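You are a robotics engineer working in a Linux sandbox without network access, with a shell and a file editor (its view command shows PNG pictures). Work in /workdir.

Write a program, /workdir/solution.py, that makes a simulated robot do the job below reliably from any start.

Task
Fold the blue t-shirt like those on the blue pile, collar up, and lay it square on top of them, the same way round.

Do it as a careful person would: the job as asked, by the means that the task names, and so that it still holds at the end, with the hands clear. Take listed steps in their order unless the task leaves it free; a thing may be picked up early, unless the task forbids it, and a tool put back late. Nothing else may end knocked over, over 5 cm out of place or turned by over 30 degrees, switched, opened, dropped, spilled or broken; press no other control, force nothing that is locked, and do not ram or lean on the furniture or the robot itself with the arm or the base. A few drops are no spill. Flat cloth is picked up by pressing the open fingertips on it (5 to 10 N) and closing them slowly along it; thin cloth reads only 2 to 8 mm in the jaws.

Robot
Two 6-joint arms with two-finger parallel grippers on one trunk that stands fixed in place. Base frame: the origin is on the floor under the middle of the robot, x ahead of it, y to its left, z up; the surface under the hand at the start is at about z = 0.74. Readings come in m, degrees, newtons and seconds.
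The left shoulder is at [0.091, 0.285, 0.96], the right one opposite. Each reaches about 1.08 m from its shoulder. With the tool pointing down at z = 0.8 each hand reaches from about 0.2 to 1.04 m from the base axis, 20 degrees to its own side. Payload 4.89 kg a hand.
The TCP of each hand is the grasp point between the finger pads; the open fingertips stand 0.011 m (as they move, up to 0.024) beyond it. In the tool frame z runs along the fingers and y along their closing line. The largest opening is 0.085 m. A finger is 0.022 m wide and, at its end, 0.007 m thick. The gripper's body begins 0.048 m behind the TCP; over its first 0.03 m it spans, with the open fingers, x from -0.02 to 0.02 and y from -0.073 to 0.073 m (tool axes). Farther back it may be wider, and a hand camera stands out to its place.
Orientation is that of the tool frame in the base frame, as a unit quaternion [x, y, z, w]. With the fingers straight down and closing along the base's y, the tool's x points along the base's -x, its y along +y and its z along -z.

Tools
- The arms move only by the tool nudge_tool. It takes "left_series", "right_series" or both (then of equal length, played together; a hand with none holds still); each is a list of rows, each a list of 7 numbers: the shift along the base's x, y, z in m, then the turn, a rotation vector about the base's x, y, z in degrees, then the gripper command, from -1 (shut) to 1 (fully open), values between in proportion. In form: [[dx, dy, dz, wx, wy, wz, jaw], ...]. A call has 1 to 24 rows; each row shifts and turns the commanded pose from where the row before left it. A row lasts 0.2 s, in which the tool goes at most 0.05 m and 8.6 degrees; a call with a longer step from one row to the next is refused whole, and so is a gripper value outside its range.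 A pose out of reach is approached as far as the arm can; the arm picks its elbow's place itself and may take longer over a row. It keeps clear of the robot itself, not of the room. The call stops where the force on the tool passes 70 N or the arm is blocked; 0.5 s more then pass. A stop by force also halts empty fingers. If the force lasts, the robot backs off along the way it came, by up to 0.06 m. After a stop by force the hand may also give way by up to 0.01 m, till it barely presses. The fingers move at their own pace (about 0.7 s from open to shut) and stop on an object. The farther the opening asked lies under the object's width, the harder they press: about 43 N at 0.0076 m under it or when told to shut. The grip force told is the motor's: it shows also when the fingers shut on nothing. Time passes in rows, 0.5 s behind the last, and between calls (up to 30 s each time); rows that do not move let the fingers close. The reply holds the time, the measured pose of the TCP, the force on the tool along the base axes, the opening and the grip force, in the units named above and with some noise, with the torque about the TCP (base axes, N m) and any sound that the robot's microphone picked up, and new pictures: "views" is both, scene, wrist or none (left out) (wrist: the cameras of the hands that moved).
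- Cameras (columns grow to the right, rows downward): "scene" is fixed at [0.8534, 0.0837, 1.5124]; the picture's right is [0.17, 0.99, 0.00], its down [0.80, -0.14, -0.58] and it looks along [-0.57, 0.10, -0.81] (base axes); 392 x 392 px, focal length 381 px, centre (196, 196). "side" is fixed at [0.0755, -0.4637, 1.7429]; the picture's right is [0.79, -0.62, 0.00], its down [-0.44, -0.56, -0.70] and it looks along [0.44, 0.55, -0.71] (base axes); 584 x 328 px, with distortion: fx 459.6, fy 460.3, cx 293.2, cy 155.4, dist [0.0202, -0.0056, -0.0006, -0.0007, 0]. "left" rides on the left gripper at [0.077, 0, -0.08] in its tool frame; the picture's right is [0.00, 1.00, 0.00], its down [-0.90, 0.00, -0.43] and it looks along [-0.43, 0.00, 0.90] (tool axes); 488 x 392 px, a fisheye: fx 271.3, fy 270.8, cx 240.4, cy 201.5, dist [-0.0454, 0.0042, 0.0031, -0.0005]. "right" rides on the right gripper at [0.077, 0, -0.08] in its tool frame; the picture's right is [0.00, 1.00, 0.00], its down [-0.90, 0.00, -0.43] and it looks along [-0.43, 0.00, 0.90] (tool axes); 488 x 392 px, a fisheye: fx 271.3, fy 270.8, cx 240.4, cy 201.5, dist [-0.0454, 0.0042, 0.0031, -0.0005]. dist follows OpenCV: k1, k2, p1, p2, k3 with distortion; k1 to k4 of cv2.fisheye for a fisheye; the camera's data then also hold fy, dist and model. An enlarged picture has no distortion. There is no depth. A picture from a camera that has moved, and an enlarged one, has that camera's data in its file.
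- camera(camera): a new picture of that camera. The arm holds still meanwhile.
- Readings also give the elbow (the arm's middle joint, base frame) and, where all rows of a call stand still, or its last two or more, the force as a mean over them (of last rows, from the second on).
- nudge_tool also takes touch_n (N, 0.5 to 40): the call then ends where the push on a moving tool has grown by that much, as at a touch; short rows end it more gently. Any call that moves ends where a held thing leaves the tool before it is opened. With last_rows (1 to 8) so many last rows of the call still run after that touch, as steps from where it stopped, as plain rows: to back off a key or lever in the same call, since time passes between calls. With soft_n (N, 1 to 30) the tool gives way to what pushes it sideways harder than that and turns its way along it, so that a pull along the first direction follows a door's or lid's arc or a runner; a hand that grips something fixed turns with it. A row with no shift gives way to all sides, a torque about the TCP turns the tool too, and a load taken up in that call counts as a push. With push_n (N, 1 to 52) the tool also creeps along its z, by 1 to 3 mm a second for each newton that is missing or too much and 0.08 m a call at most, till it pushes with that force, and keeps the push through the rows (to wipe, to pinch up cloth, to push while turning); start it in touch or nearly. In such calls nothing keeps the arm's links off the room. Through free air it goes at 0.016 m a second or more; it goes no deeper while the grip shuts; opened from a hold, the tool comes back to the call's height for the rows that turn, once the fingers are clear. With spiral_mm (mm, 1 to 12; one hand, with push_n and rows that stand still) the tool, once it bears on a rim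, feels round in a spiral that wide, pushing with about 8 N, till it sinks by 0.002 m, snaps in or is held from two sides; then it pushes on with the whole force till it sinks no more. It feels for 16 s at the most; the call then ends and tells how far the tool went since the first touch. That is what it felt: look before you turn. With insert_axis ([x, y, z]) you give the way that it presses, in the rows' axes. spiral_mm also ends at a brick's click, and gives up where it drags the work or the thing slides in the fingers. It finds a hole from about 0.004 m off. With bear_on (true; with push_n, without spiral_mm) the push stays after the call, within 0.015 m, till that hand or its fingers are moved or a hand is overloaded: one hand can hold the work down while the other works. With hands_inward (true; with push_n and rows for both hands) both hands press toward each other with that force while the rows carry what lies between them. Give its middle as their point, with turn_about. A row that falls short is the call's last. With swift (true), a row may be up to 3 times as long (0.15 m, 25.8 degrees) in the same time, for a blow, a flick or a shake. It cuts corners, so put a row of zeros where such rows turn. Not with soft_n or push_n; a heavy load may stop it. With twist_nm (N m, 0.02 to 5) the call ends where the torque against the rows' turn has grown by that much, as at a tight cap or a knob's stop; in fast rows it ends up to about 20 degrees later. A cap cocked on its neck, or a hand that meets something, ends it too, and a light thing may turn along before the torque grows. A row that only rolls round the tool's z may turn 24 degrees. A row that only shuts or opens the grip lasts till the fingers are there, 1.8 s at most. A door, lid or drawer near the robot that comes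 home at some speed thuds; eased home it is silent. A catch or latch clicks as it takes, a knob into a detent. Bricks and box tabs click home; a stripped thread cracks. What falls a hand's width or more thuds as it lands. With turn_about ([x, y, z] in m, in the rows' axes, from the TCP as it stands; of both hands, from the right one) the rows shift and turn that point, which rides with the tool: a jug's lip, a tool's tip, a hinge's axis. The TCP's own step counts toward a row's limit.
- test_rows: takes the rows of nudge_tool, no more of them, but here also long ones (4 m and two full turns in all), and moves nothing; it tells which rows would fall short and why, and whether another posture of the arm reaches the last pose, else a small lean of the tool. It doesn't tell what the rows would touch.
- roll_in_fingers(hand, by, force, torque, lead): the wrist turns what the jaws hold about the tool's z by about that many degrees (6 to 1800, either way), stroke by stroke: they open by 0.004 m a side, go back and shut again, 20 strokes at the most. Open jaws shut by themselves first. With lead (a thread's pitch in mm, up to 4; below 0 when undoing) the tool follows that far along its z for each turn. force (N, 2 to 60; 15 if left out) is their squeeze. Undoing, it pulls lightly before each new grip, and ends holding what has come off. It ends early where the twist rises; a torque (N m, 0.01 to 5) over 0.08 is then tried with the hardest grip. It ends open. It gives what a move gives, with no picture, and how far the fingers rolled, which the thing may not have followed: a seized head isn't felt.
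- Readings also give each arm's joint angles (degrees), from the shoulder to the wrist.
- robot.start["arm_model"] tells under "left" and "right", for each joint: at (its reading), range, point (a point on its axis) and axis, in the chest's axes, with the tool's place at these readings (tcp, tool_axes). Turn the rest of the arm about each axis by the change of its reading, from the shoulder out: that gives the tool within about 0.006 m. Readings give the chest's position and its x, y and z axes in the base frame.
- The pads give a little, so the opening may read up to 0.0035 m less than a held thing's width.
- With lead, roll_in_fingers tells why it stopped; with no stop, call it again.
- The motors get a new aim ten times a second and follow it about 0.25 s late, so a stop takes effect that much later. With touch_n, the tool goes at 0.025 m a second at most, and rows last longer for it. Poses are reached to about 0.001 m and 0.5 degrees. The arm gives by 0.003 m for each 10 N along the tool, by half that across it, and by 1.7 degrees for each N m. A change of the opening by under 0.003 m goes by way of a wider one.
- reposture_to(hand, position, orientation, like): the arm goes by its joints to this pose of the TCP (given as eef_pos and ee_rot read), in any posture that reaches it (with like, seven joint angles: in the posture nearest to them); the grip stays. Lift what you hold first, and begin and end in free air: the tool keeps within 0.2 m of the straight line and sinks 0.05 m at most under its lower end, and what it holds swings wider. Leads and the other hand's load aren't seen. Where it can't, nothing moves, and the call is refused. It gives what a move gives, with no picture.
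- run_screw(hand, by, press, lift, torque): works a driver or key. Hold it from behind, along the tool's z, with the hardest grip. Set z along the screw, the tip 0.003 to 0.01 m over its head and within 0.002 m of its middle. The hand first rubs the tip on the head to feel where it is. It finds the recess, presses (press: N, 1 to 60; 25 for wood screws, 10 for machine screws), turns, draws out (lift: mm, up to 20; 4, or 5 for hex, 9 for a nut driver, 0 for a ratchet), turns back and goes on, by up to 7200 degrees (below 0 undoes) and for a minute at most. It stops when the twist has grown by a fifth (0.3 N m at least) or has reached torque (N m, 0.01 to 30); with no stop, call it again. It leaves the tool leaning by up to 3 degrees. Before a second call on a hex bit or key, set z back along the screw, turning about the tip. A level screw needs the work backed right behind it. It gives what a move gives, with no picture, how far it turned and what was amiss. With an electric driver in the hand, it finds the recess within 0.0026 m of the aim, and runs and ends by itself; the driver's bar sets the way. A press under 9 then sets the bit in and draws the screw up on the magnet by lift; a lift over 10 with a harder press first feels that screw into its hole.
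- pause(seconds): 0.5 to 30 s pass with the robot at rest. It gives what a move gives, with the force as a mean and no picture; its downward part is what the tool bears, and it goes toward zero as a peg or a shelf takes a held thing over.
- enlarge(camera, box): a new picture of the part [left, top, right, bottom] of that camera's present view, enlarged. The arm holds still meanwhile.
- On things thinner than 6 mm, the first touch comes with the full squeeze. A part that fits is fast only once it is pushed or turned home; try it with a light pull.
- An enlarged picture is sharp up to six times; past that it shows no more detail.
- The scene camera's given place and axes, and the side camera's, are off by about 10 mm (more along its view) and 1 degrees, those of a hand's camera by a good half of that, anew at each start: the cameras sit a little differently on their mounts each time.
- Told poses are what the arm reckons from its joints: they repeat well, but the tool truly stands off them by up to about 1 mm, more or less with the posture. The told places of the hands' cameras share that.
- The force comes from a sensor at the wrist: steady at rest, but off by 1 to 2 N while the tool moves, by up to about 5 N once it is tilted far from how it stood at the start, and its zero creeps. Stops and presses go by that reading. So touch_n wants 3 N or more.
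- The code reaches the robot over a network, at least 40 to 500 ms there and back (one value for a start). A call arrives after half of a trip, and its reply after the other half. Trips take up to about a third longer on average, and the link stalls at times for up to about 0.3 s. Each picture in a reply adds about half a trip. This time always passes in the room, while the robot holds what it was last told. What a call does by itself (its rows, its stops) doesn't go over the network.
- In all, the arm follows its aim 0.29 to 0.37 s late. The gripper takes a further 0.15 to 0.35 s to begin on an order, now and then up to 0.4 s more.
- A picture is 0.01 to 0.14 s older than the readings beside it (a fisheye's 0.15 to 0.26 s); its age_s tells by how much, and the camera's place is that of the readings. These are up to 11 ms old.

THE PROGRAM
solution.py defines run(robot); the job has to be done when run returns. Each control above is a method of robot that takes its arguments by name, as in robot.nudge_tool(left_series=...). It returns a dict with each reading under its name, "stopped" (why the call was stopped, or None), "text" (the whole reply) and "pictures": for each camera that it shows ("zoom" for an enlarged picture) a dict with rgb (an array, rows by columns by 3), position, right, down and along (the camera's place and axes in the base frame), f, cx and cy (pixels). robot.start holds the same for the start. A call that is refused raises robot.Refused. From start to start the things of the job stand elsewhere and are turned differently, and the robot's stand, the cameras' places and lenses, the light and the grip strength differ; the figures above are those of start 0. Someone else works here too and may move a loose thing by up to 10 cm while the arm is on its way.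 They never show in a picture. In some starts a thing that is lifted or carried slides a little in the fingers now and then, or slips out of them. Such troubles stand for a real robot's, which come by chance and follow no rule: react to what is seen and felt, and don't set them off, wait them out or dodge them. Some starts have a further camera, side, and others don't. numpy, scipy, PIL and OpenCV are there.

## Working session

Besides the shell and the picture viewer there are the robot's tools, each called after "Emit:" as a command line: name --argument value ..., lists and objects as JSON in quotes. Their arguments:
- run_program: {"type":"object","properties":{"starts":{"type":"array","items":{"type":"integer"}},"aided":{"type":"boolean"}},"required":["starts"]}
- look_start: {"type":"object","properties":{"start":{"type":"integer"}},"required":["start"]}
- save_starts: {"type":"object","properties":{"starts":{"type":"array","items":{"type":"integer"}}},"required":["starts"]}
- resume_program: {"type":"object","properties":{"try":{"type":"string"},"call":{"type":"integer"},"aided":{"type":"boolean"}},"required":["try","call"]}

Start 0 reads:
time: 0.0
left_eef_pos: [0.5556, 0.3951, 1.0129]
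left_ee_rot: [-0.001, 1.0, 0.0, 0.001]
left_wrist_force: [0.0, 0.0, 0.0]
left_torque: [0.0, 0.0, 0.0]
left_finger_gap: 0.085
left_grip_force: 0.0
left_joint angles: [-12.8, 1.0, 0.0, 108.4, 109.5, 90.0, -12.7]
left_elbow: [0.069, 0.415, 1.3849]
right_eef_pos: [0.5495, -0.111, 0.9946]
right_ee_rot: [0.0, 1.0, 0.0, 0.0]
right_wrist_force: [0.0, 0.0, 0.0]
right_torque: [0.0, 0.0, 0.0]
right_finger_gap: 0.085
right_grip_force: 0.0
right_joint angles: [18.9, 13.0, 0.0, 97.5, 110.5, 90.0, 18.9]
right_elbow: [0.149, -0.3821, 1.3741]
chest position: [-0.0001, -0.0, 0.9599]
chest axes: [[1.0, 0.0, 0.0], [0.0, 1.0, 0.0], [0.0, 0.0, 1.0]]
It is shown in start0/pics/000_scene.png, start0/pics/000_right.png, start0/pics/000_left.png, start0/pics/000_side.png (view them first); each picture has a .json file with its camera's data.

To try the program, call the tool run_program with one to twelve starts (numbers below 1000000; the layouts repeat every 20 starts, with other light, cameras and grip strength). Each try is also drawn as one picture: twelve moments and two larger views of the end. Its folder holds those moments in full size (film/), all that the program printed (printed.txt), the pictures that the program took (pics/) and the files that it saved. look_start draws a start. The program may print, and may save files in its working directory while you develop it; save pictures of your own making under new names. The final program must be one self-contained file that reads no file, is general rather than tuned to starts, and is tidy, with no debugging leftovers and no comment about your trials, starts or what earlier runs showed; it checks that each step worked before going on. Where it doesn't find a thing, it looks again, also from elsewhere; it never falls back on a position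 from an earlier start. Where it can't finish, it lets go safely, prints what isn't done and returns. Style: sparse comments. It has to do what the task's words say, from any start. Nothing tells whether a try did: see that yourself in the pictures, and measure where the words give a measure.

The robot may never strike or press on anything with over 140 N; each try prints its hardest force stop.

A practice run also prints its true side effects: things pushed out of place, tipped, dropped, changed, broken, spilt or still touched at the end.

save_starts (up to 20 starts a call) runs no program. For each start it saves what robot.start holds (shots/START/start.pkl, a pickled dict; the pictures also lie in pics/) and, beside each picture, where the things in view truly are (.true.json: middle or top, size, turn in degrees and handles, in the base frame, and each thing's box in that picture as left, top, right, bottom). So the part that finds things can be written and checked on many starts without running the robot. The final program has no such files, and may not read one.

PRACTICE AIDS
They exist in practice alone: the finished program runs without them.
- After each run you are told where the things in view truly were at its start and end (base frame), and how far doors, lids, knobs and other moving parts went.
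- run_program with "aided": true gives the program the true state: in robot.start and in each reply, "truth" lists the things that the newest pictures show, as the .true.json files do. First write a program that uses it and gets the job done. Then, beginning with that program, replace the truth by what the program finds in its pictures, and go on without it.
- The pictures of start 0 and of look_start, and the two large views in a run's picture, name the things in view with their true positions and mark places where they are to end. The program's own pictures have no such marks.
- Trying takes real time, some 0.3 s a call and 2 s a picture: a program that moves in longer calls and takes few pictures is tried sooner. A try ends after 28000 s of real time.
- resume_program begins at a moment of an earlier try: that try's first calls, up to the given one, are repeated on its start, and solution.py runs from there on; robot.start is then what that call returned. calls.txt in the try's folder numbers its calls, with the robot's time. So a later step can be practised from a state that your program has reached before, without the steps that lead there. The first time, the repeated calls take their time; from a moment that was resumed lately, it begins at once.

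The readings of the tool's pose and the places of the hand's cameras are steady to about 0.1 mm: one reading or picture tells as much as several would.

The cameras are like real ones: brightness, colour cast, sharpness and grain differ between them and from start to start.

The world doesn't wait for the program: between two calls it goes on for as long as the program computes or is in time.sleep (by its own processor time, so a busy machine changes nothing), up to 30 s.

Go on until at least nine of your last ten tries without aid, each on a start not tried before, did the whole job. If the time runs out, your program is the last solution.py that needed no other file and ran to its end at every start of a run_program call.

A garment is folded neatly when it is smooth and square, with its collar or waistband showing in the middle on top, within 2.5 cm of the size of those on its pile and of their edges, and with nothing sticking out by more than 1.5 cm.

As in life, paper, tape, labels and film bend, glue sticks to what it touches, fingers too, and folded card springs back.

```bash
cd /workdir; ls -laR . | head -50; cat start0/pics/*.json; nproc; free -g; python3 -c "import cv2, scipy, numpy; print(cv2.__version__, scipy.__version__, numpy.__version__)"; pip list 2>/dev/null
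```

```text
.:
total 16
drwxr-xr-x  4 agent agent 4096 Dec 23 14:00 .
drwxr-xr-x 22 root  root  4096 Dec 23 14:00 ..
drwxr-xr-x  2 agent agent 4096 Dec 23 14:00 pics
drwxr-xr-x  3 agent agent 4096 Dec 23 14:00 start0

./pics:
total 8
drwxr-xr-x 2 agent agent 4096 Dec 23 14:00 .
drwxr-xr-x 4 agent agent 4096 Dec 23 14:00 ..

./start0:
total 12
drwxr-xr-x 3 agent agent 4096 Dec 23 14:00 .
drwxr-xr-x 4 agent agent 4096 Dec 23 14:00 ..
drwxr-xr-x 2 agent agent 4096 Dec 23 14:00 pics

./start0/pics:
total 944
drwxr-xr-x 2 agent agent   4096 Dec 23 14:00 .
drwxr-xr-x 3 agent agent   4096 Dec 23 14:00 ..
-rw-r--r-- 1 agent agent    274 Jan  1  1970 000_left.json
-rw-r--r-- 1 agent agent 274507 Jan  1  1970 000_left.png
-rw-r--r-- 1 agent agent    272 Jan  1  1970 000_right.json
-rw-r--r-- 1 agent agent 218884 Jan  1  1970 000_right.png
-rw-r--r-- 1 agent agent    197 Jan  1  1970 000_scene.json
-rw-r--r-- 1 agent agent 211428 Jan  1  1970 000_scene.png
-rw-r--r-- 1 agent agent    277 Jan  1  1970 000_side.json
-rw-r--r-- 1 agent agent 229311 Jan  1  1970 000_side.png
{"position": [0.4794, 0.3942, 1.0926], "right": [-0.0012, 1.0, -0.0018], "down": [0.9015, 0.0018, 0.4327], "along": [0.4327, -0.0011, -0.9015], "f": 271.3, "cx": 240.4, "cy": 201.5, "fy": 270.8, "dist": [-0.0454, 0.0042, 0.0031, -0.0005], "model": "fisheye", "age_s": 0.254}{"position": [0.472, -0.1112, 1.0741], "right": [0.0007, 1.0, -0.0018], "down": [0.9024, 0.0002, 0.4307], "along": [0.4307, -0.002, -0.9024], "f": 271.3, "cx": 240.4, "cy": 201.5, "fy": 270.8, "dist": [-0.0454, 0.0042, 0.0031, -0.0005], "model": "fisheye", "age_s": 0.206}{"position": [0.8534, 0.0837, 1.5124], "right": [0.1692, 0.9856, 0.0], "down": [0.8009, -0.1375, -0.5828], "along": [-0.5744, 0.0986, -0.8126], "f": 380.9, "cx": 196.0, "cy": 196.0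, "age_s": 0.112}{"position": [0.0755, -0.4637, 1.7429], "right": [0.786, -0.6182, 0.0], "down": [-0.4385, -0.5576, -0.7048], "along": [0.4357, 0.554, -0.7094], "f": 459.6, "cx": 293.2, "cy": 155.4, "fy": 460.3, "dist": [0.0202, -0.0056, -0.0006, -0.0007, 0], "model": "radial", "age_s": 0.083}2
               total        used        free      shared  buff/cache   available
Mem:               3           0           3           0           0           3
Swap:              0           0           0
4.12.0 1.16.1 2.3.5
```

View /workdir/start0/pics/000_scene.png

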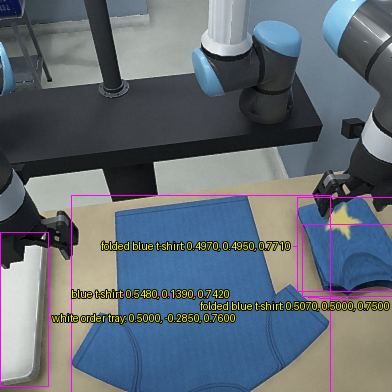

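View /workdir/start0/pics/000_right.png

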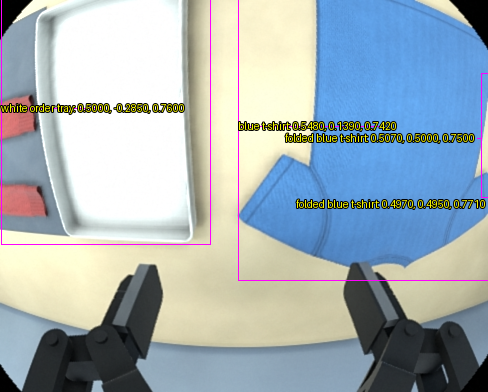

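View /workdir/start0/pics/000_left.png

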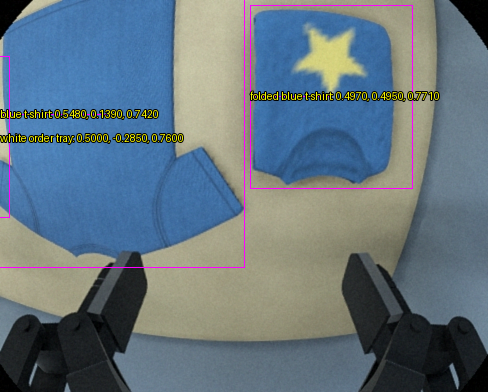

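View /workdir/start0/pics/000_side.png

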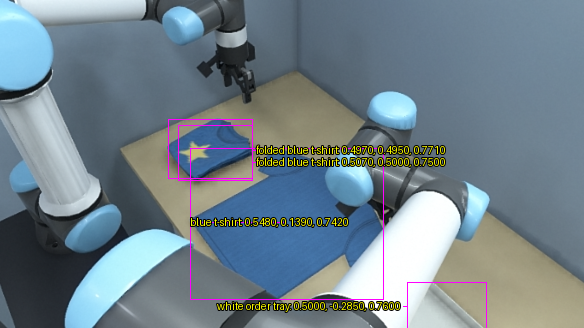

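Emit:
save_starts --starts '[0,1,2,3,4,5,6,7,8,9,10,11,12,13,14,15,16,17,18,19]'

```text
shots/0: start.pkl, pics/000_scene.true.json, pics/000_right.true.json, pics/000_left.true.json, pics/000_side.true.json
shots/1: start.pkl, pics/000_scene.true.json, pics/000_right.true.json, pics/000_left.true.json, pics/000_side.true.json
shots/2: start.pkl, pics/000_scene.true.json, pics/000_right.true.json, pics/000_left.true.json, pics/000_side.true.json
shots/3: start.pkl, pics/000_scene.true.json, pics/000_right.true.json, pics/000_left.true.json, pics/000_side.true.json
shots/4: start.pkl, pics/000_scene.true.json, pics/000_right.true.json, pics/000_left.true.json, pics/000_side.true.json
shots/5: start.pkl, pics/000_scene.true.json, pics/000_right.true.json, pics/000_left.true.json, pics/000_side.true.json
shots/6: start.pkl, pics/000_scene.true.json, pics/000_right.true.json, pics/000_left.true.json, pics/000_side.true.json
shots/7: start.pkl, pics/000_scene.true.json, pics/000_right.true.json, pics/000_left.true.json, pics/000_side.true.json
shots/8: start.pkl, pics/000_scene.true.json, pics/000_right.true.json, pics/000_left.true.json, pics/000_side.true.json
shots/9: start.pkl, pics/000_scene.true.json, pics/000_right.true.json, pics/000_left.true.json, pics/000_side.true.json
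shots/10: start.pkl, pics/000_scene.true.json, pics/000_right.true.json, pics/000_left.true.json, pics/000_side.true.json
shots/11: start.pkl, pics/000_scene.true.json, pics/000_right.true.json, pics/000_left.true.json, pics/000_side.true.json
shots/12: start.pkl, pics/000_scene.true.json, pics/000_right.true.json, pics/000_left.true.json, pics/000_side.true.json
shots/13: start.pkl, pics/000_scene.true.json, pics/000_right.true.json, pics/000_left.true.json, pics/000_side.true.json
shots/14: start.pkl, pics/000_scene.true.json, pics/000_right.true.json, pics/000_left.true.json, pics/000_side.true.json
shots/15: start.pkl, pics/000_scene.true.json, pics/000_right.true.json, pics/000_left.true.json, pics/000_side.true.json
shots/16: start.pkl, pics/000_scene.true.json, pics/000_right.true.json, pics/000_left.true.json, pics/000_side.true.json
shots/17: start.pkl, pics/000_scene.true.json, pics/000_right.true.json, pics/000_left.true.json, pics/000_side.true.json
shots/18: start.pkl, pics/000_scene.true.json, pics/000_right.true.json, pics/000_left.true.json, pics/000_side.true.json
shots/19: start.pkl, pics/000_scene.true.json, pics/000_right.true.json, pics/000_left.true.json, pics/000_side.true.json
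```

```bash
cd /workdir; ls shots/0/pics; cat shots/0/pics/000_left.true.json; echo; python3 -c "
import pickle,json,glob
d=pickle.load(open('shots/0/start.pkl','rb'))
for k,v in d.items():
    if k!='pictures': print(k,repr(v))
for k,v in d['pictures'].items(): print(k,{a:(b if a!='rgb' else b.shape) for a,b in v.items()})
for s in range(20):
    d=pickle.load(open(f'shots/{s}/start.pkl','rb'))
    print(s,list(d['pictures']),d['left_eef_pos'],d['right_eef_pos'],d['pictures']['scene']['position'])
    T={}
    for f in glob.glob(f'shots/{s}/pics/*.true.json'):
        j=json.load(open(f))
        for t in (j if isinstance(j,list) else j['things']):
            t.pop('box',None)
            T[json.dumps(t)]=1
    for t in sorted(T): print('   ',t)
"

```

```text
000_left.json
000_left.png
000_left.true.json
000_right.json
000_right.png
000_right.true.json
000_scene.json
000_scene.png
000_scene.true.json
000_side.json
000_side.png
000_side.true.json
{"time_s": 0.0, "things": [{"name": "blue t-shirt", "centre": [0.548, 0.139, 0.742], "corners": [[0.319, 0.309, 0.742], [0.314, -0.024, 0.742], [0.659, -0.115, 0.743], [0.666, 0.39, 0.743]], "top_z": 0.748, "own_corners": [[0.314, -0.024, 0.742], [0.319, 0.309, 0.742], [0.666, 0.39, 0.743], [0.659, -0.115, 0.743]], "lies_open": 1.0, "neck": [0.751, 0.136, 0.742], "box": [-30, -36, 244, 267]}, {"name": "folded blue t-shirt", "centre": [0.497, 0.495, 0.771], "size": [0.189, 0.229, 0.021], "yaw": -88.0, "tilt": 0, "foot_top_z": [0.761, 0.782], "box": [250, 5, 412, 188]}, {"name": "folded blue t-shirt", "centre": [0.507, 0.5, 0.75], "size": [0.189, 0.229, 0.021], "yaw": -91.0, "tilt": 0, "foot_top_z": [0.738, 0.762]}, {"name": "white order tray", "centre": [0.5, -0.285, 0.76], "size": [0.21, 0.34, 0.04], "yaw": -90.0, "tilt": 0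, "foot_top_z": [0.74, 0.78], "box": [-53, 56, 9, 217]}]}
stopped None
text 'time: 0.0\nleft_eef_pos: [0.5556, 0.3951, 1.0129]\nleft_ee_rot: [-0.001, 1.0, 0.0, 0.001]\nleft_wrist_force: [0.0, 0.0, 0.0]\nleft_torque: [0.0, 0.0, 0.0]\nleft_finger_gap: 0.085\nleft_grip_force: 0.0\nleft_joint angles: [-12.8, 1.0, 0.0, 108.4, 109.5, 90.0, -12.7]\nleft_elbow: [0.069, 0.415, 1.3849]\nright_eef_pos: [0.5495, -0.111, 0.9946]\nright_ee_rot: [0.0, 1.0, 0.0, 0.0]\nright_wrist_force: [0.0, 0.0, 0.0]\nright_torque: [0.0, 0.0, 0.0]\nright_finger_gap: 0.085\nright_grip_force: 0.0\nright_joint angles: [18.9, 13.0, 0.0, 97.5, 110.5, 90.0, 18.9]\nright_elbow: [0.149, -0.3821, 1.3741]\nchest position: [-0.0001, -0.0, 0.9599]\nchest axes: [[1.0, 0.0, 0.0], [0.0, 1.0, 0.0], [0.0, 0.0, 1.0]]'
time 0.0
left_eef_pos [0.5556, 0.3951, 1.0129]
left_ee_rot [-0.001, 1.0, 0.0, 0.001]
left_wrist_force [0.0, 0.0, 0.0]
left_torque [0.0, 0.0, 0.0]
left_finger_gap 0.085
left_grip_force 0.0
left_joint angles [-12.8, 1.0, 0.0, 108.4, 109.5, 90.0, -12.7]
left_elbow [0.069, 0.415, 1.3849]
right_eef_pos [0.5495, -0.111, 0.9946]
right_ee_rot [0.0, 1.0, 0.0, 0.0]
right_wrist_force [0.0, 0.0, 0.0]
right_torque [0.0, 0.0, 0.0]
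right_finger_gap 0.085
right_grip_force 0.0
right_joint angles [18.9, 13.0, 0.0, 97.5, 110.5, 90.0, 18.9]
right_elbow [0.149, -0.3821, 1.3741]
chest position [-0.0001, -0.0, 0.9599]
chest axes [[1.0, 0.0, 0.0], [0.0, 1.0, 0.0], [0.0, 0.0, 1.0]]
arm_model {'left': {'at': [-12.8, 1.0, 0.0, 108.41, 109.54, 89.99, -12.69], 'range': [[-170.0, 170.0], [-95.0, 112.0], [0.0, 0.0], [2.0, 164.0], [-66.0, 273.0], [-170.0, 170.0], [-175.0, 175.0]], 'point': [[0.06, 0.42, 0.0], [0.0906, 0.2854, 0.0], [0.0906, 0.2854, 0.0], [0.0688, 0.4148, 0.4249], [0.4293, 0.4967, 0.2947], [0.4574, 0.3729, 0.2947], [0.5552, 0.395, 0.1949]], 'axis': [[0.0, 0.0, -1.0], [-0.2215, 0.9752, 0.0], [0.0, 0.0, 0.0], [-0.2215, 0.9752, 0.0], [0.2215, -0.9752, 0.0], [0.9752, 0.2215, 0.0023], [-0.0023, -0.0003, 1.0]], 'slides': [False, False, False, False, False, False, False], 'tcp': [0.5555, 0.3951, 0.0529], 'tool_axes': [[-1.0, -0.0019, -0.0023], [-0.0019, 1.0, 0.0003], [0.0023, 0.0003, -1.0]]}, 'right': {'at': [18.88, 13.04, 0.0, 97.45, 110.51, 89.99, 18.88], 'range': [[-170.0, 170.0], [-95.0, 112.0], [0.0, 0.0], [2.0, 164.0], [-66.0, 273.0], [-170.0, 170.0], [-175.0, 175.0]], 'point': [[0.06, -0.42, 0.0], [0.0154, -0.2894, 0.0], [0.0154, -0.2894, 0.0], [0.1485, -0.3823, 0.414], [0.4959, -0.2635, 0.2768], [0.4548, -0.1434, 0.2768], [0.5495, -0.111, 0.1768]], 'axis': [[0.0, 0.0, 1.0], [-0.3236, 0.9462, 0.0], [0.0, 0.0, 0.0], [-0.3236, 0.9462, 0.0], [0.3236, -0.9462, 0.0], [-0.9462, -0.3236, -0.0002], [0.0001, 0.0003, -1.0]], 'slides': [False, False, False, False, False, False, False], 'tcp': [0.5495, -0.1109, 0.0347], 'tool_axes': [[-1.0, 0.0, -0.0001], [0.0, 1.0, 0.0003], [0.0001, 0.0003, -1.0]]}}
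scene {'position': array([0.8534, 0.0837, 1.5124]), 'right': array([0.1692, 0.9856, 0.    ]), 'down': array([ 0.8009, -0.1375, -0.5828]), 'along': array([-0.5744,  0.0986, -0.8126]), 'f': 380.9, 'cx': 196.0, 'cy': 196.0, 'age_s': 0.112, 'rgb': (392, 392, 3)}
right {'position': array([ 0.472 , -0.1112,  1.0741]), 'right': array([ 7.0e-04,  1.0e+00, -1.8e-03]), 'down': array([9.024e-01, 2.000e-04, 4.307e-01]), 'along': array([ 0.4307, -0.002 , -0.9024]), 'f': 271.3, 'cx': 240.4, 'cy': 201.5, 'fy': 270.8, 'dist': array([-0.0454,  0.0042,  0.0031, -0.0005]), 'model': 'fisheye', 'age_s': 0.206, 'rgb': (392, 488, 3)}
left {'position': array([0.4794, 0.3942, 1.0926]), 'right': array([-0.0012,  1.    , -0.0018]), 'down': array([0.9015, 0.0018, 0.4327]), 'along': array([ 0.4327, -0.0011, -0.9015]), 'f': 271.3, 'cx': 240.4, 'cy': 201.5, 'fy': 270.8, 'dist': array([-0.0454,  0.0042,  0.0031, -0.0005]), 'model': 'fisheye', 'age_s': 0.254, 'rgb': (392, 488, 3)}
side {'position': array([ 0.0755, -0.4637,  1.7429]), 'right': array([ 0.786 , -0.6182,  0.    ]), 'down': array([-0.4385, -0.5576, -0.7048]), 'along': array([ 0.4357,  0.554 , -0.7094]), 'f': 459.6, 'cx': 293.2, 'cy': 155.4, 'fy': 460.3, 'dist': array([ 0.0202, -0.0056, -0.0006, -0.0007,  0.    ]), 'model': 'radial', 'age_s': 0.083, 'rgb': (328, 584, 3)}
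0 ['scene', 'right', 'left', 'side'] [0.5556, 0.3951, 1.0129] [0.5495, -0.111, 0.9946] [0.8534 0.0837 1.5124]
    {"name": "blue t-shirt", "centre": [0.548, 0.139, 0.742], "corners": [[0.319, 0.309, 0.742], [0.314, -0.024, 0.742], [0.659, -0.115, 0.743], [0.666, 0.39, 0.743]], "top_z": 0.748, "own_corners": [[0.314, -0.024, 0.742], [0.319, 0.309, 0.742], [0.666, 0.39, 0.743], [0.659, -0.115, 0.743]], "lies_open": 1.0, "neck": [0.751, 0.136, 0.742]}
    {"name": "folded blue t-shirt", "centre": [0.497, 0.495, 0.771], "size": [0.189, 0.229, 0.021], "yaw": -88.0, "tilt": 0, "foot_top_z": [0.761, 0.782]}
    {"name": "folded blue t-shirt", "centre": [0.507, 0.5, 0.75], "size": [0.189, 0.229, 0.021], "yaw": -91.0, "tilt": 0, "foot_top_z": [0.738, 0.762]}
    {"name": "white order tray", "centre": [0.5, -0.285, 0.76], "size": [0.21, 0.34, 0.04], "yaw": -90.0, "tilt": 0, "foot_top_z": [0.74, 0.78]}
1 ['scene', 'right', 'left', 'side'] [0.4701, 0.3781, 1.0784] [0.5461, -0.1242, 1.0745] [0.8664 0.4563 1.4425]
    {"name": "blue t-shirt", "centre": [0.607, 0.122, 0.742], "corners": [[0.375, 0.287, 0.742], [0.376, -0.046, 0.742], [0.723, -0.13, 0.743], [0.721, 0.375, 0.743]], "top_z": 0.748, "own_corners": [[0.376, -0.046, 0.742], [0.375, 0.287, 0.742], [0.721, 0.375, 0.743], [0.723, -0.13, 0.743]], "lies_open": 1.0, "neck": [0.81, 0.123, 0.742]}
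    {"name": "folded blue t-shirt", "centre": [0.454, 0.545, 0.771], "size": [0.189, 0.229, 0.021], "yaw": -88.0, "tilt": 0, "foot_top_z": [0.761, 0.782]}
    {"name": "folded blue t-shirt", "centre": [0.464, 0.55, 0.75], "size": [0.189, 0.229, 0.021], "yaw": -91.0, "tilt": 0, "foot_top_z": [0.738, 0.762]}
    {"name": "white order tray", "centre": [0.5, -0.285, 0.76], "size": [0.21, 0.34, 0.04], "yaw": -90.0, "tilt": 0, "foot_top_z": [0.74, 0.78]}
2 ['scene', 'right', 'left', 'side'] [0.6148, 0.2339, 0.9972] [0.657, -0.2802, 1.0006] [-0.1425 -0.7069  1.6301]
    {"name": "blue t-shirt", "centre": [0.434, 0.031, 0.742], "corners": [[0.197, 0.19, 0.742], [0.208, -0.143, 0.742], [0.557, -0.217, 0.743], [0.541, 0.287, 0.743]], "top_z": 0.748, "own_corners": [[0.208, -0.143, 0.742], [0.197, 0.19, 0.742], [0.541, 0.287, 0.743], [0.557, -0.217, 0.743]], "lies_open": 1.0, "neck": [0.637, 0.038, 0.742]}
    {"name": "folded blue t-shirt", "centre": [0.353, 0.444, 0.771], "size": [0.189, 0.229, 0.021], "yaw": -84.0, "tilt": 0, "foot_top_z": [0.761, 0.782]}
    {"name": "folded blue t-shirt", "centre": [0.365, 0.453, 0.75], "size": [0.189, 0.229, 0.021], "yaw": -86.0, "tilt": 0, "foot_top_z": [0.738, 0.762]}
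    {"name": "white order tray", "centre": [0.4, -0.385, 0.76], "size": [0.21, 0.34, 0.04], "yaw": -90.0, "tilt": 0, "foot_top_z": [0.74, 0.78]}
3 ['scene', 'right', 'left', 'side'] [0.5554, 0.269, 1.0179] [0.6009, -0.1402, 1.0248] [0.8454 0.2946 1.4623]
    {"name": "blue t-shirt", "centre": [0.592, 0.057, 0.742], "corners": [[0.354, 0.213, 0.742], [0.368, -0.119, 0.742], [0.718, -0.19, 0.743], [0.696, 0.314, 0.743]], "top_z": 0.748, "own_corners": [[0.368, -0.119, 0.742], [0.354, 0.213, 0.742], [0.696, 0.314, 0.743], [0.718, -0.19, 0.743]], "lies_open": 1.0, "neck": [0.795, 0.066, 0.742]}
    {"name": "folded blue t-shirt", "centre": [0.571, 0.452, 0.771], "size": [0.189, 0.229, 0.021], "yaw": -82.0, "tilt": 0, "foot_top_z": [0.761, 0.782]}
    {"name": "folded blue t-shirt", "centre": [0.582, 0.463, 0.75], "size": [0.189, 0.229, 0.021], "yaw": -84.0, "tilt": 0, "foot_top_z": [0.738, 0.762]}
    {"name": "white order tray", "centre": [0.5, -0.335, 0.76], "size": [0.21, 0.34, 0.04], "yaw": -90.0, "tilt": 0, "foot_top_z": [0.74, 0.78]}
4 ['scene', 'right', 'left', 'side'] [0.7044, 0.3946, 1.0075] [0.5746, -0.1521, 0.9868] [ 0.2814 -0.3873  1.5361]
    {"name": "blue t-shirt", "centre": [0.501, 0.02, 0.742], "corners": [[0.253, 0.16, 0.742], [0.289, -0.171, 0.742], [0.643, -0.219, 0.743], [0.588, 0.283, 0.743]], "top_z": 0.749, "own_corners": [[0.289, -0.171, 0.742], [0.253, 0.16, 0.742], [0.588, 0.283, 0.743], [0.643, -0.219, 0.743]], "lies_open": 1.0, "neck": [0.703, 0.042, 0.742]}
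    {"name": "folded blue t-shirt", "centre": [0.484, 0.4, 0.771], "size": [0.189, 0.229, 0.021], "yaw": -79.0, "tilt": 0, "foot_top_z": [0.761, 0.782]}
    {"name": "folded blue t-shirt", "centre": [0.494, 0.412, 0.75], "size": [0.189, 0.229, 0.021], "yaw": -81.0, "tilt": 0, "foot_top_z": [0.738, 0.762]}
    {"name": "white order tray", "centre": [0.4, -0.385, 0.76], "size": [0.21, 0.34, 0.04], "yaw": -90.0, "tilt": 0, "foot_top_z": [0.74, 0.78]}
5 ['scene', 'right', 'left', 'side'] [0.6001, 0.3703, 1.017] [0.5412, -0.147, 1.0701] [ 0.2484 -0.516   1.3501]
    {"name": "blue t-shirt", "centre": [0.501, 0.064, 0.742], "corners": [[0.255, 0.207, 0.742], [0.287, -0.124, 0.742], [0.64, -0.177, 0.743], [0.591, 0.326, 0.743]], "top_z": 0.748, "own_corners": [[0.287, -0.124, 0.742], [0.255, 0.207, 0.742], [0.591, 0.326, 0.743], [0.64, -0.177, 0.743]], "lies_open": 1.0, "neck": [0.703, 0.083, 0.742]}
    {"name": "folded blue t-shirt", "centre": [0.442, 0.458, 0.771], "size": [0.189, 0.229, 0.021], "yaw": -75.0, "tilt": 0, "foot_top_z": [0.761, 0.782]}
    {"name": "folded blue t-shirt", "centre": [0.452, 0.47, 0.75], "size": [0.189, 0.229, 0.021], "yaw": -78.0, "tilt": 0, "foot_top_z": [0.738, 0.762]}
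    {"name": "white order tray", "centre": [0.4, -0.335, 0.76], "size": [0.21, 0.34, 0.04], "yaw": -90.0, "tilt": 0, "foot_top_z": [0.74, 0.78]}
6 ['scene', 'right', 'left', 'side'] [0.5731, 0.2237, 0.999] [0.6059, -0.2576, 1.0625] [ 0.2828 -0.9835  1.4615]
    {"name": "blue t-shirt", "centre": [0.527, 0.03, 0.742], "corners": [[0.287, 0.184, 0.742], [0.305, -0.148, 0.742], [0.654, -0.215, 0.742], [0.628, 0.289, 0.743]], "top_z": 0.749, "own_corners": [[0.305, -0.148, 0.742], [0.287, 0.184, 0.742], [0.628, 0.289, 0.743], [0.654, -0.215, 0.742]], "lies_open": 1.0, "neck": [0.73, 0.041, 0.742]}
    {"name": "folded blue t-shirt", "centre": [0.398, 0.418, 0.771], "size": [0.189, 0.229, 0.021], "yaw": -98.0, "tilt": 0, "foot_top_z": [0.761, 0.782]}
    {"name": "folded blue t-shirt", "centre": [0.408, 0.415, 0.75], "size": [0.189, 0.229, 0.021], "yaw": -100.0, "tilt": 0, "foot_top_z": [0.738, 0.762]}
    {"name": "white order tray", "centre": [0.45, -0.385, 0.76], "size": [0.21, 0.34, 0.04], "yaw": -90.0, "tilt": 0, "foot_top_z": [0.74, 0.78]}
7 ['scene', 'right', 'left', 'side'] [0.6968, 0.3848, 0.9766] [0.5396, -0.1525, 1.0566] [ 0.2077 -0.3169  1.5239]
    {"name": "blue t-shirt", "centre": [0.49, 0.013, 0.742], "corners": [[0.252, -0.144, 0.742], [0.594, -0.244, 0.742], [0.615, 0.26, 0.743], [0.265, 0.188, 0.742]], "top_z": 0.749, "own_corners": [[0.252, -0.144, 0.742], [0.265, 0.188, 0.742], [0.615, 0.26, 0.743], [0.594, -0.244, 0.742]], "lies_open": 1.0, "neck": [0.693, 0.005, 0.742]}
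    {"name": "folded blue t-shirt", "centre": [0.537, 0.415, 0.771], "size": [0.189, 0.229, 0.021], "yaw": -105.0, "tilt": 0, "foot_top_z": [0.761, 0.782]}
    {"name": "folded blue t-shirt", "centre": [0.547, 0.415, 0.75], "size": [0.189, 0.229, 0.021], "yaw": -108.0, "tilt": 0, "foot_top_z": [0.738, 0.762]}
    {"name": "white order tray", "centre": [0.45, -0.385, 0.76], "size": [0.21, 0.34, 0.04], "yaw": -90.0, "tilt": 0, "foot_top_z": [0.74, 0.78]}
8 ['scene', 'right', 'left', 'side'] [0.6689, 0.3203, 1.0478] [0.6978, -0.2634, 0.9942] [ 0.4667 -0.6566  1.3525]
    {"name": "blue t-shirt", "centre": [0.499, 0.003, 0.742], "corners": [[0.268, 0.17, 0.742], [0.267, -0.163, 0.742], [0.614, -0.25, 0.743], [0.614, 0.255, 0.743]], "top_z": 0.748, "own_corners": [[0.267, -0.163, 0.742], [0.268, 0.17, 0.742], [0.614, 0.255, 0.743], [0.614, -0.25, 0.743]], "lies_open": 1.0, "neck": [0.702, 0.003, 0.742]}
    {"name": "folded blue t-shirt", "centre": [0.455, 0.395, 0.771], "size": [0.189, 0.229, 0.021], "yaw": -96.0, "tilt": 0, "foot_top_z": [0.761, 0.782]}
    {"name": "folded blue t-shirt", "centre": [0.465, 0.392, 0.75], "size": [0.189, 0.229, 0.021], "yaw": -98.0, "tilt": 0, "foot_top_z": [0.738, 0.762]}
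    {"name": "white order tray", "centre": [0.45, -0.385, 0.76], "size": [0.21, 0.34, 0.04], "yaw": -90.0, "tilt": 0, "foot_top_z": [0.74, 0.78]}
9 ['scene', 'right', 'left', 'side'] [0.5999, 0.2448, 1.0715] [0.6239, -0.2297, 1.0762] [ 0.0703 -0.5477  1.3204]
    {"name": "blue t-shirt", "centre": [0.562, 0.011, 0.742], "corners": [[0.321, 0.163, 0.742], [0.341, -0.169, 0.742], [0.693, -0.233, 0.743], [0.661, 0.27, 0.743]], "top_z": 0.748, "own_corners": [[0.341, -0.169, 0.742], [0.321, 0.163, 0.742], [0.661, 0.27, 0.743], [0.693, -0.233, 0.743]], "lies_open": 1.0, "neck": [0.764, 0.024, 0.742]}
    {"name": "folded blue t-shirt", "centre": [0.471, 0.42, 0.771], "size": [0.189, 0.229, 0.021], "yaw": -86.0, "tilt": 0, "foot_top_z": [0.761, 0.782]}
    {"name": "folded blue t-shirt", "centre": [0.483, 0.426, 0.75], "size": [0.189, 0.229, 0.021], "yaw": -88.0, "tilt": 0, "foot_top_z": [0.738, 0.762]}
    {"name": "white order tray", "centre": [0.45, -0.385, 0.76], "size": [0.21, 0.34, 0.04], "yaw": -90.0, "tilt": 0, "foot_top_z": [0.74, 0.78]}
10 ['scene', 'right', 'left', 'side'] [0.5771, 0.2592, 1.0104] [0.6967, -0.3362, 0.9951] [0.739  0.3773 1.575 ]
    {"name": "blue t-shirt", "centre": [0.42, 0.02, 0.742], "corners": [[0.191, 0.19, 0.742], [0.186, -0.143, 0.742], [0.531, -0.234, 0.743], [0.539, 0.271, 0.743]], "top_z": 0.748, "own_corners": [[0.186, -0.143, 0.742], [0.191, 0.19, 0.742], [0.539, 0.271, 0.743], [0.531, -0.234, 0.743]], "lies_open": 1.0, "neck": [0.623, 0.017, 0.742]}
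    {"name": "folded blue t-shirt", "centre": [0.377, 0.427, 0.771], "size": [0.189, 0.229, 0.021], "yaw": -83.0, "tilt": 0, "foot_top_z": [0.761, 0.782]}
    {"name": "folded blue t-shirt", "centre": [0.389, 0.436, 0.75], "size": [0.189, 0.229, 0.021], "yaw": -86.0, "tilt": 0, "foot_top_z": [0.738, 0.762]}
    {"name": "white order tray", "centre": [0.4, -0.385, 0.76], "size": [0.21, 0.34, 0.04], "yaw": -90.0, "tilt": 0, "foot_top_z": [0.74, 0.78]}
11 ['scene', 'right', 'left', 'side'] [0.6661, 0.2865, 0.9952] [0.5203, -0.2087, 1.0721] [0.8113 0.3439 1.5278]
    {"name": "blue t-shirt", "centre": [0.521, 0.037, 0.742], "corners": [[0.285, -0.124, 0.742], [0.629, -0.218, 0.743], [0.642, 0.286, 0.743], [0.294, 0.209, 0.742]], "top_z": 0.75, "own_corners": [[0.285, -0.124, 0.742], [0.294, 0.209, 0.742], [0.642, 0.286, 0.743], [0.629, -0.218, 0.743]], "lies_open": 1.0, "neck": [0.724, 0.032, 0.742]}
    {"name": "folded blue t-shirt", "centre": [0.401, 0.429, 0.771], "size": [0.189, 0.229, 0.021], "yaw": -79.0, "tilt": 0, "foot_top_z": [0.761, 0.782]}
    {"name": "folded blue t-shirt", "centre": [0.411, 0.441, 0.75], "size": [0.189, 0.229, 0.021], "yaw": -81.0, "tilt": 0, "foot_top_z": [0.738, 0.762]}
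    {"name": "white order tray", "centre": [0.45, -0.385, 0.76], "size": [0.21, 0.34, 0.04], "yaw": -90.0, "tilt": 0, "foot_top_z": [0.74, 0.78]}
12 ['scene', 'right', 'left', 'side'] [0.5137, 0.4305, 1.0586] [0.6393, -0.1594, 1.0468] [ 0.8677 -0.3898  1.3714]
    {"name": "blue t-shirt", "centre": [0.619, 0.129, 0.742], "corners": [[0.379, 0.284, 0.742], [0.396, -0.049, 0.742], [0.747, -0.117, 0.743], [0.721, 0.387, 0.743]], "top_z": 0.748, "own_corners": [[0.396, -0.049, 0.742], [0.379, 0.284, 0.742], [0.721, 0.387, 0.743], [0.747, -0.117, 0.743]], "lies_open": 1.0, "neck": [0.822, 0.14, 0.742]}
    {"name": "folded blue t-shirt", "centre": [0.617, 0.508, 0.771], "size": [0.189, 0.229, 0.021], "yaw": -102.0, "tilt": 0, "foot_top_z": [0.761, 0.782]}
    {"name": "folded blue t-shirt", "centre": [0.627, 0.506, 0.75], "size": [0.189, 0.229, 0.021], "yaw": -105.0, "tilt": 0, "foot_top_z": [0.738, 0.762]}
    {"name": "white order tray", "centre": [0.55, -0.285, 0.76], "size": [0.21, 0.34, 0.04], "yaw": -90.0, "tilt": 0, "foot_top_z": [0.74, 0.78]}
13 ['scene', 'right', 'left', 'side'] [0.685, 0.3497, 1.0136] [0.6041, -0.2898, 1.0756] [ 0.1486 -0.617   1.3379]
    {"name": "blue t-shirt", "centre": [0.48, 0.037, 0.742], "corners": [[0.247, 0.202, 0.742], [0.25, -0.131, 0.742], [0.597, -0.214, 0.743], [0.592, 0.29, 0.743]], "top_z": 0.75, "own_corners": [[0.25, -0.131, 0.742], [0.247, 0.202, 0.742], [0.592, 0.29, 0.743], [0.597, -0.214, 0.743]], "lies_open": 1.0, "neck": [0.683, 0.038, 0.742]}
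    {"name": "folded blue t-shirt", "centre": [0.52, 0.424, 0.771], "size": [0.189, 0.229, 0.021], "yaw": -78.0, "tilt": 0, "foot_top_z": [0.761, 0.782]}
    {"name": "folded blue t-shirt", "centre": [0.531, 0.436, 0.75], "size": [0.189, 0.229, 0.021], "yaw": -81.0, "tilt": 0, "foot_top_z": [0.738, 0.762]}
    {"name": "white order tray", "centre": [0.45, -0.385, 0.76], "size": [0.21, 0.34, 0.04], "yaw": -90.0, "tilt": 0, "foot_top_z": [0.74, 0.78]}
14 ['scene', 'right', 'left', 'side'] [0.6399, 0.273, 0.9837] [0.6546, -0.2724, 1.0448] [ 0.381  -0.4869  1.5461]
    {"name": "blue t-shirt", "centre": [0.543, 0.017, 0.742], "corners": [[0.304, 0.173, 0.742], [0.32, -0.16, 0.742], [0.67, -0.229, 0.743], [0.646, 0.275, 0.743]], "top_z": 0.748, "own_corners": [[0.32, -0.16, 0.742], [0.304, 0.173, 0.742], [0.646, 0.275, 0.743], [0.67, -0.229, 0.743]], "lies_open": 1.0, "neck": [0.746, 0.027, 0.742]}
    {"name": "folded blue t-shirt", "centre": [0.382, 0.373, 0.771], "size": [0.189, 0.229, 0.021], "yaw": -82.0, "tilt": 0, "foot_top_z": [0.761, 0.782]}
    {"name": "folded blue t-shirt", "centre": [0.393, 0.383, 0.75], "size": [0.189, 0.229, 0.021], "yaw": -85.0, "tilt": 0, "foot_top_z": [0.738, 0.762]}
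    {"name": "white order tray", "centre": [0.45, -0.385, 0.76], "size": [0.21, 0.34, 0.04], "yaw": -90.0, "tilt": 0, "foot_top_z": [0.74, 0.78]}
15 ['scene', 'right', 'left', 'side'] [0.539, 0.5068, 1.0429] [0.5826, -0.1293, 1.0417] [ 0.276  -0.3672  1.5153]
    {"name": "blue t-shirt", "centre": [0.476, 0.111, 0.742], "corners": [[0.242, 0.274, 0.742], [0.247, -0.059, 0.742], [0.595, -0.139, 0.743], [0.587, 0.365, 0.743]], "top_z": 0.748, "own_corners": [[0.247, -0.059, 0.742], [0.242, 0.274, 0.742], [0.587, 0.365, 0.743], [0.595, -0.139, 0.743]], "lies_open": 1.0, "neck": [0.679, 0.114, 0.742]}
    {"name": "folded blue t-shirt", "centre": [0.344, 0.5, 0.771], "size": [0.189, 0.229, 0.021], "yaw": -88.0, "tilt": 0, "foot_top_z": [0.761, 0.782]}
    {"name": "folded blue t-shirt", "centre": [0.355, 0.505, 0.75], "size": [0.189, 0.229, 0.021], "yaw": -90.0, "tilt": 0, "foot_top_z": [0.738, 0.762]}
    {"name": "white order tray", "centre": [0.4, -0.285, 0.76], "size": [0.21, 0.34, 0.04], "yaw": -90.0, "tilt": 0, "foot_top_z": [0.74, 0.78]}
16 ['scene', 'right', 'left', 'side'] [0.586, 0.3193, 1.0688] [0.5212, -0.2064, 1.0582] [-0.0653 -0.7799  1.5102]
    {"name": "blue t-shirt", "centre": [0.49, 0.008, 0.742], "corners": [[0.246, 0.157, 0.742], [0.272, -0.175, 0.742], [0.624, -0.234, 0.743], [0.585, 0.269, 0.743]], "top_z": 0.748, "own_corners": [[0.272, -0.175, 0.742], [0.246, 0.157, 0.742], [0.585, 0.269, 0.743], [0.624, -0.234, 0.743]], "lies_open": 1.0, "neck": [0.692, 0.024, 0.742]}
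    {"name": "folded blue t-shirt", "centre": [0.512, 0.444, 0.771], "size": [0.189, 0.229, 0.021], "yaw": -89.0, "tilt": 0, "foot_top_z": [0.761, 0.782]}
    {"name": "folded blue t-shirt", "centre": [0.522, 0.447, 0.75], "size": [0.189, 0.229, 0.021], "yaw": -92.0, "tilt": 0, "foot_top_z": [0.738, 0.762]}
    {"name": "white order tray", "centre": [0.45, -0.385, 0.76], "size": [0.21, 0.34, 0.04], "yaw": -90.0, "tilt": 0, "foot_top_z": [0.74, 0.78]}
17 ['scene', 'right', 'left', 'side'] [0.6568, 0.3245, 0.9877] [0.5266, -0.1902, 1.0522] [-0.0349 -0.5122  1.7808]
    {"name": "blue t-shirt", "centre": [0.431, 0.026, 0.742], "corners": [[0.193, -0.131, 0.742], [0.535, -0.231, 0.743], [0.556, 0.273, 0.743], [0.207, 0.202, 0.742]], "top_z": 0.748, "own_corners": [[0.193, -0.131, 0.742], [0.207, 0.202, 0.742], [0.556, 0.273, 0.743], [0.535, -0.231, 0.743]], "lies_open": 1.0, "neck": [0.634, 0.017, 0.742]}
    {"name": "folded blue t-shirt", "centre": [0.497, 0.395, 0.771], "size": [0.189, 0.229, 0.021], "yaw": -70.0, "tilt": 0, "foot_top_z": [0.761, 0.782]}
    {"name": "folded blue t-shirt", "centre": [0.506, 0.404, 0.75], "size": [0.189, 0.229, 0.021], "yaw": -72.0, "tilt": 0, "foot_top_z": [0.738, 0.762]}
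    {"name": "white order tray", "centre": [0.4, -0.385, 0.76], "size": [0.21, 0.34, 0.04], "yaw": -90.0, "tilt": 0, "foot_top_z": [0.74, 0.78]}
18 ['scene', 'right', 'left', 'side'] [0.7124, 0.3809, 0.9977] [0.6507, -0.3131, 1.0268] [ 0.2526 -0.4168  1.6145]
    {"name": "blue t-shirt", "centre": [0.562, 0.029, 0.742], "corners": [[0.328, 0.192, 0.742], [0.333, -0.141, 0.742], [0.681, -0.221, 0.743], [0.673, 0.283, 0.743]], "top_z": 0.748, "own_corners": [[0.333, -0.141, 0.742], [0.328, 0.192, 0.742], [0.673, 0.283, 0.743], [0.681, -0.221, 0.743]], "lies_open": 1.0, "neck": [0.765, 0.033, 0.742]}
    {"name": "folded blue t-shirt", "centre": [0.432, 0.392, 0.771], "size": [0.189, 0.229, 0.021], "yaw": -107.0, "tilt": 0, "foot_top_z": [0.761, 0.782]}
    {"name": "folded blue t-shirt", "centre": [0.441, 0.393, 0.75], "size": [0.189, 0.229, 0.021], "yaw": -109.0, "tilt": 0, "foot_top_z": [0.738, 0.762]}
    {"name": "white order tray", "centre": [0.45, -0.385, 0.76], "size": [0.21, 0.34, 0.04], "yaw": -90.0, "tilt": 0, "foot_top_z": [0.74, 0.78]}
19 ['scene', 'right', 'left', 'side'] [0.561, 0.3223, 1.0413] [0.6395, -0.1457, 1.0236] [ 0.4361 -0.5424  1.3076]
    {"name": "blue t-shirt", "centre": [0.576, 0.128, 0.742], "corners": [[0.338, 0.286, 0.742], [0.351, -0.047, 0.742], [0.701, -0.12, 0.743], [0.681, 0.385, 0.743]], "top_z": 0.748, "own_corners": [[0.351, -0.047, 0.742], [0.338, 0.286, 0.742], [0.681, 0.385, 0.743], [0.701, -0.12, 0.743]], "lies_open": 1.0, "neck": [0.779, 0.136, 0.742]}
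    {"name": "folded blue t-shirt", "centre": [0.508, 0.496, 0.771], "size": [0.189, 0.229, 0.021], "yaw": -95.0, "tilt": 0, "foot_top_z": [0.761, 0.782]}
    {"name": "folded blue t-shirt", "centre": [0.518, 0.495, 0.75], "size": [0.189, 0.229, 0.021], "yaw": -97.0, "tilt": 0, "foot_top_z": [0.738, 0.762]}
    {"name": "white order tray", "centre": [0.5, -0.285, 0.76], "size": [0.21, 0.34, 0.04], "yaw": -90.0, "tilt": 0, "foot_top_z": [0.74, 0.78]}
```

```bash
cd /workdir; mkdir -p my; python3 -c "
import pickle,cv2,numpy as np
for g in range(4):
    rows=[]
    for s in range(5*g,5*g+5):
        d=pickle.load(open(f'shots/{s}/start.pkl','rb'))
        r=[]
        for c in ['scene','right','left','side']:
            im=d['pictures'][c]['rgb'] if c in d['pictures'] else np.zeros((328,584,3),np.uint8)
            im=np.asarray(im)
            w={'scene':320,'right':398,'left':398,'side':500}[c]
            r.append(cv2.resize(im,(w,320),interpolation=cv2.INTER_AREA))
        r=np.hstack(r); cv2.putText(r,str(s),(5,25),0,1,(255,0,0),2); rows.append(r)
    cv2.imwrite(f'my/all{g}.png',np.vstack(rows)[...,::-1])
"

```

```text
(no output)
```

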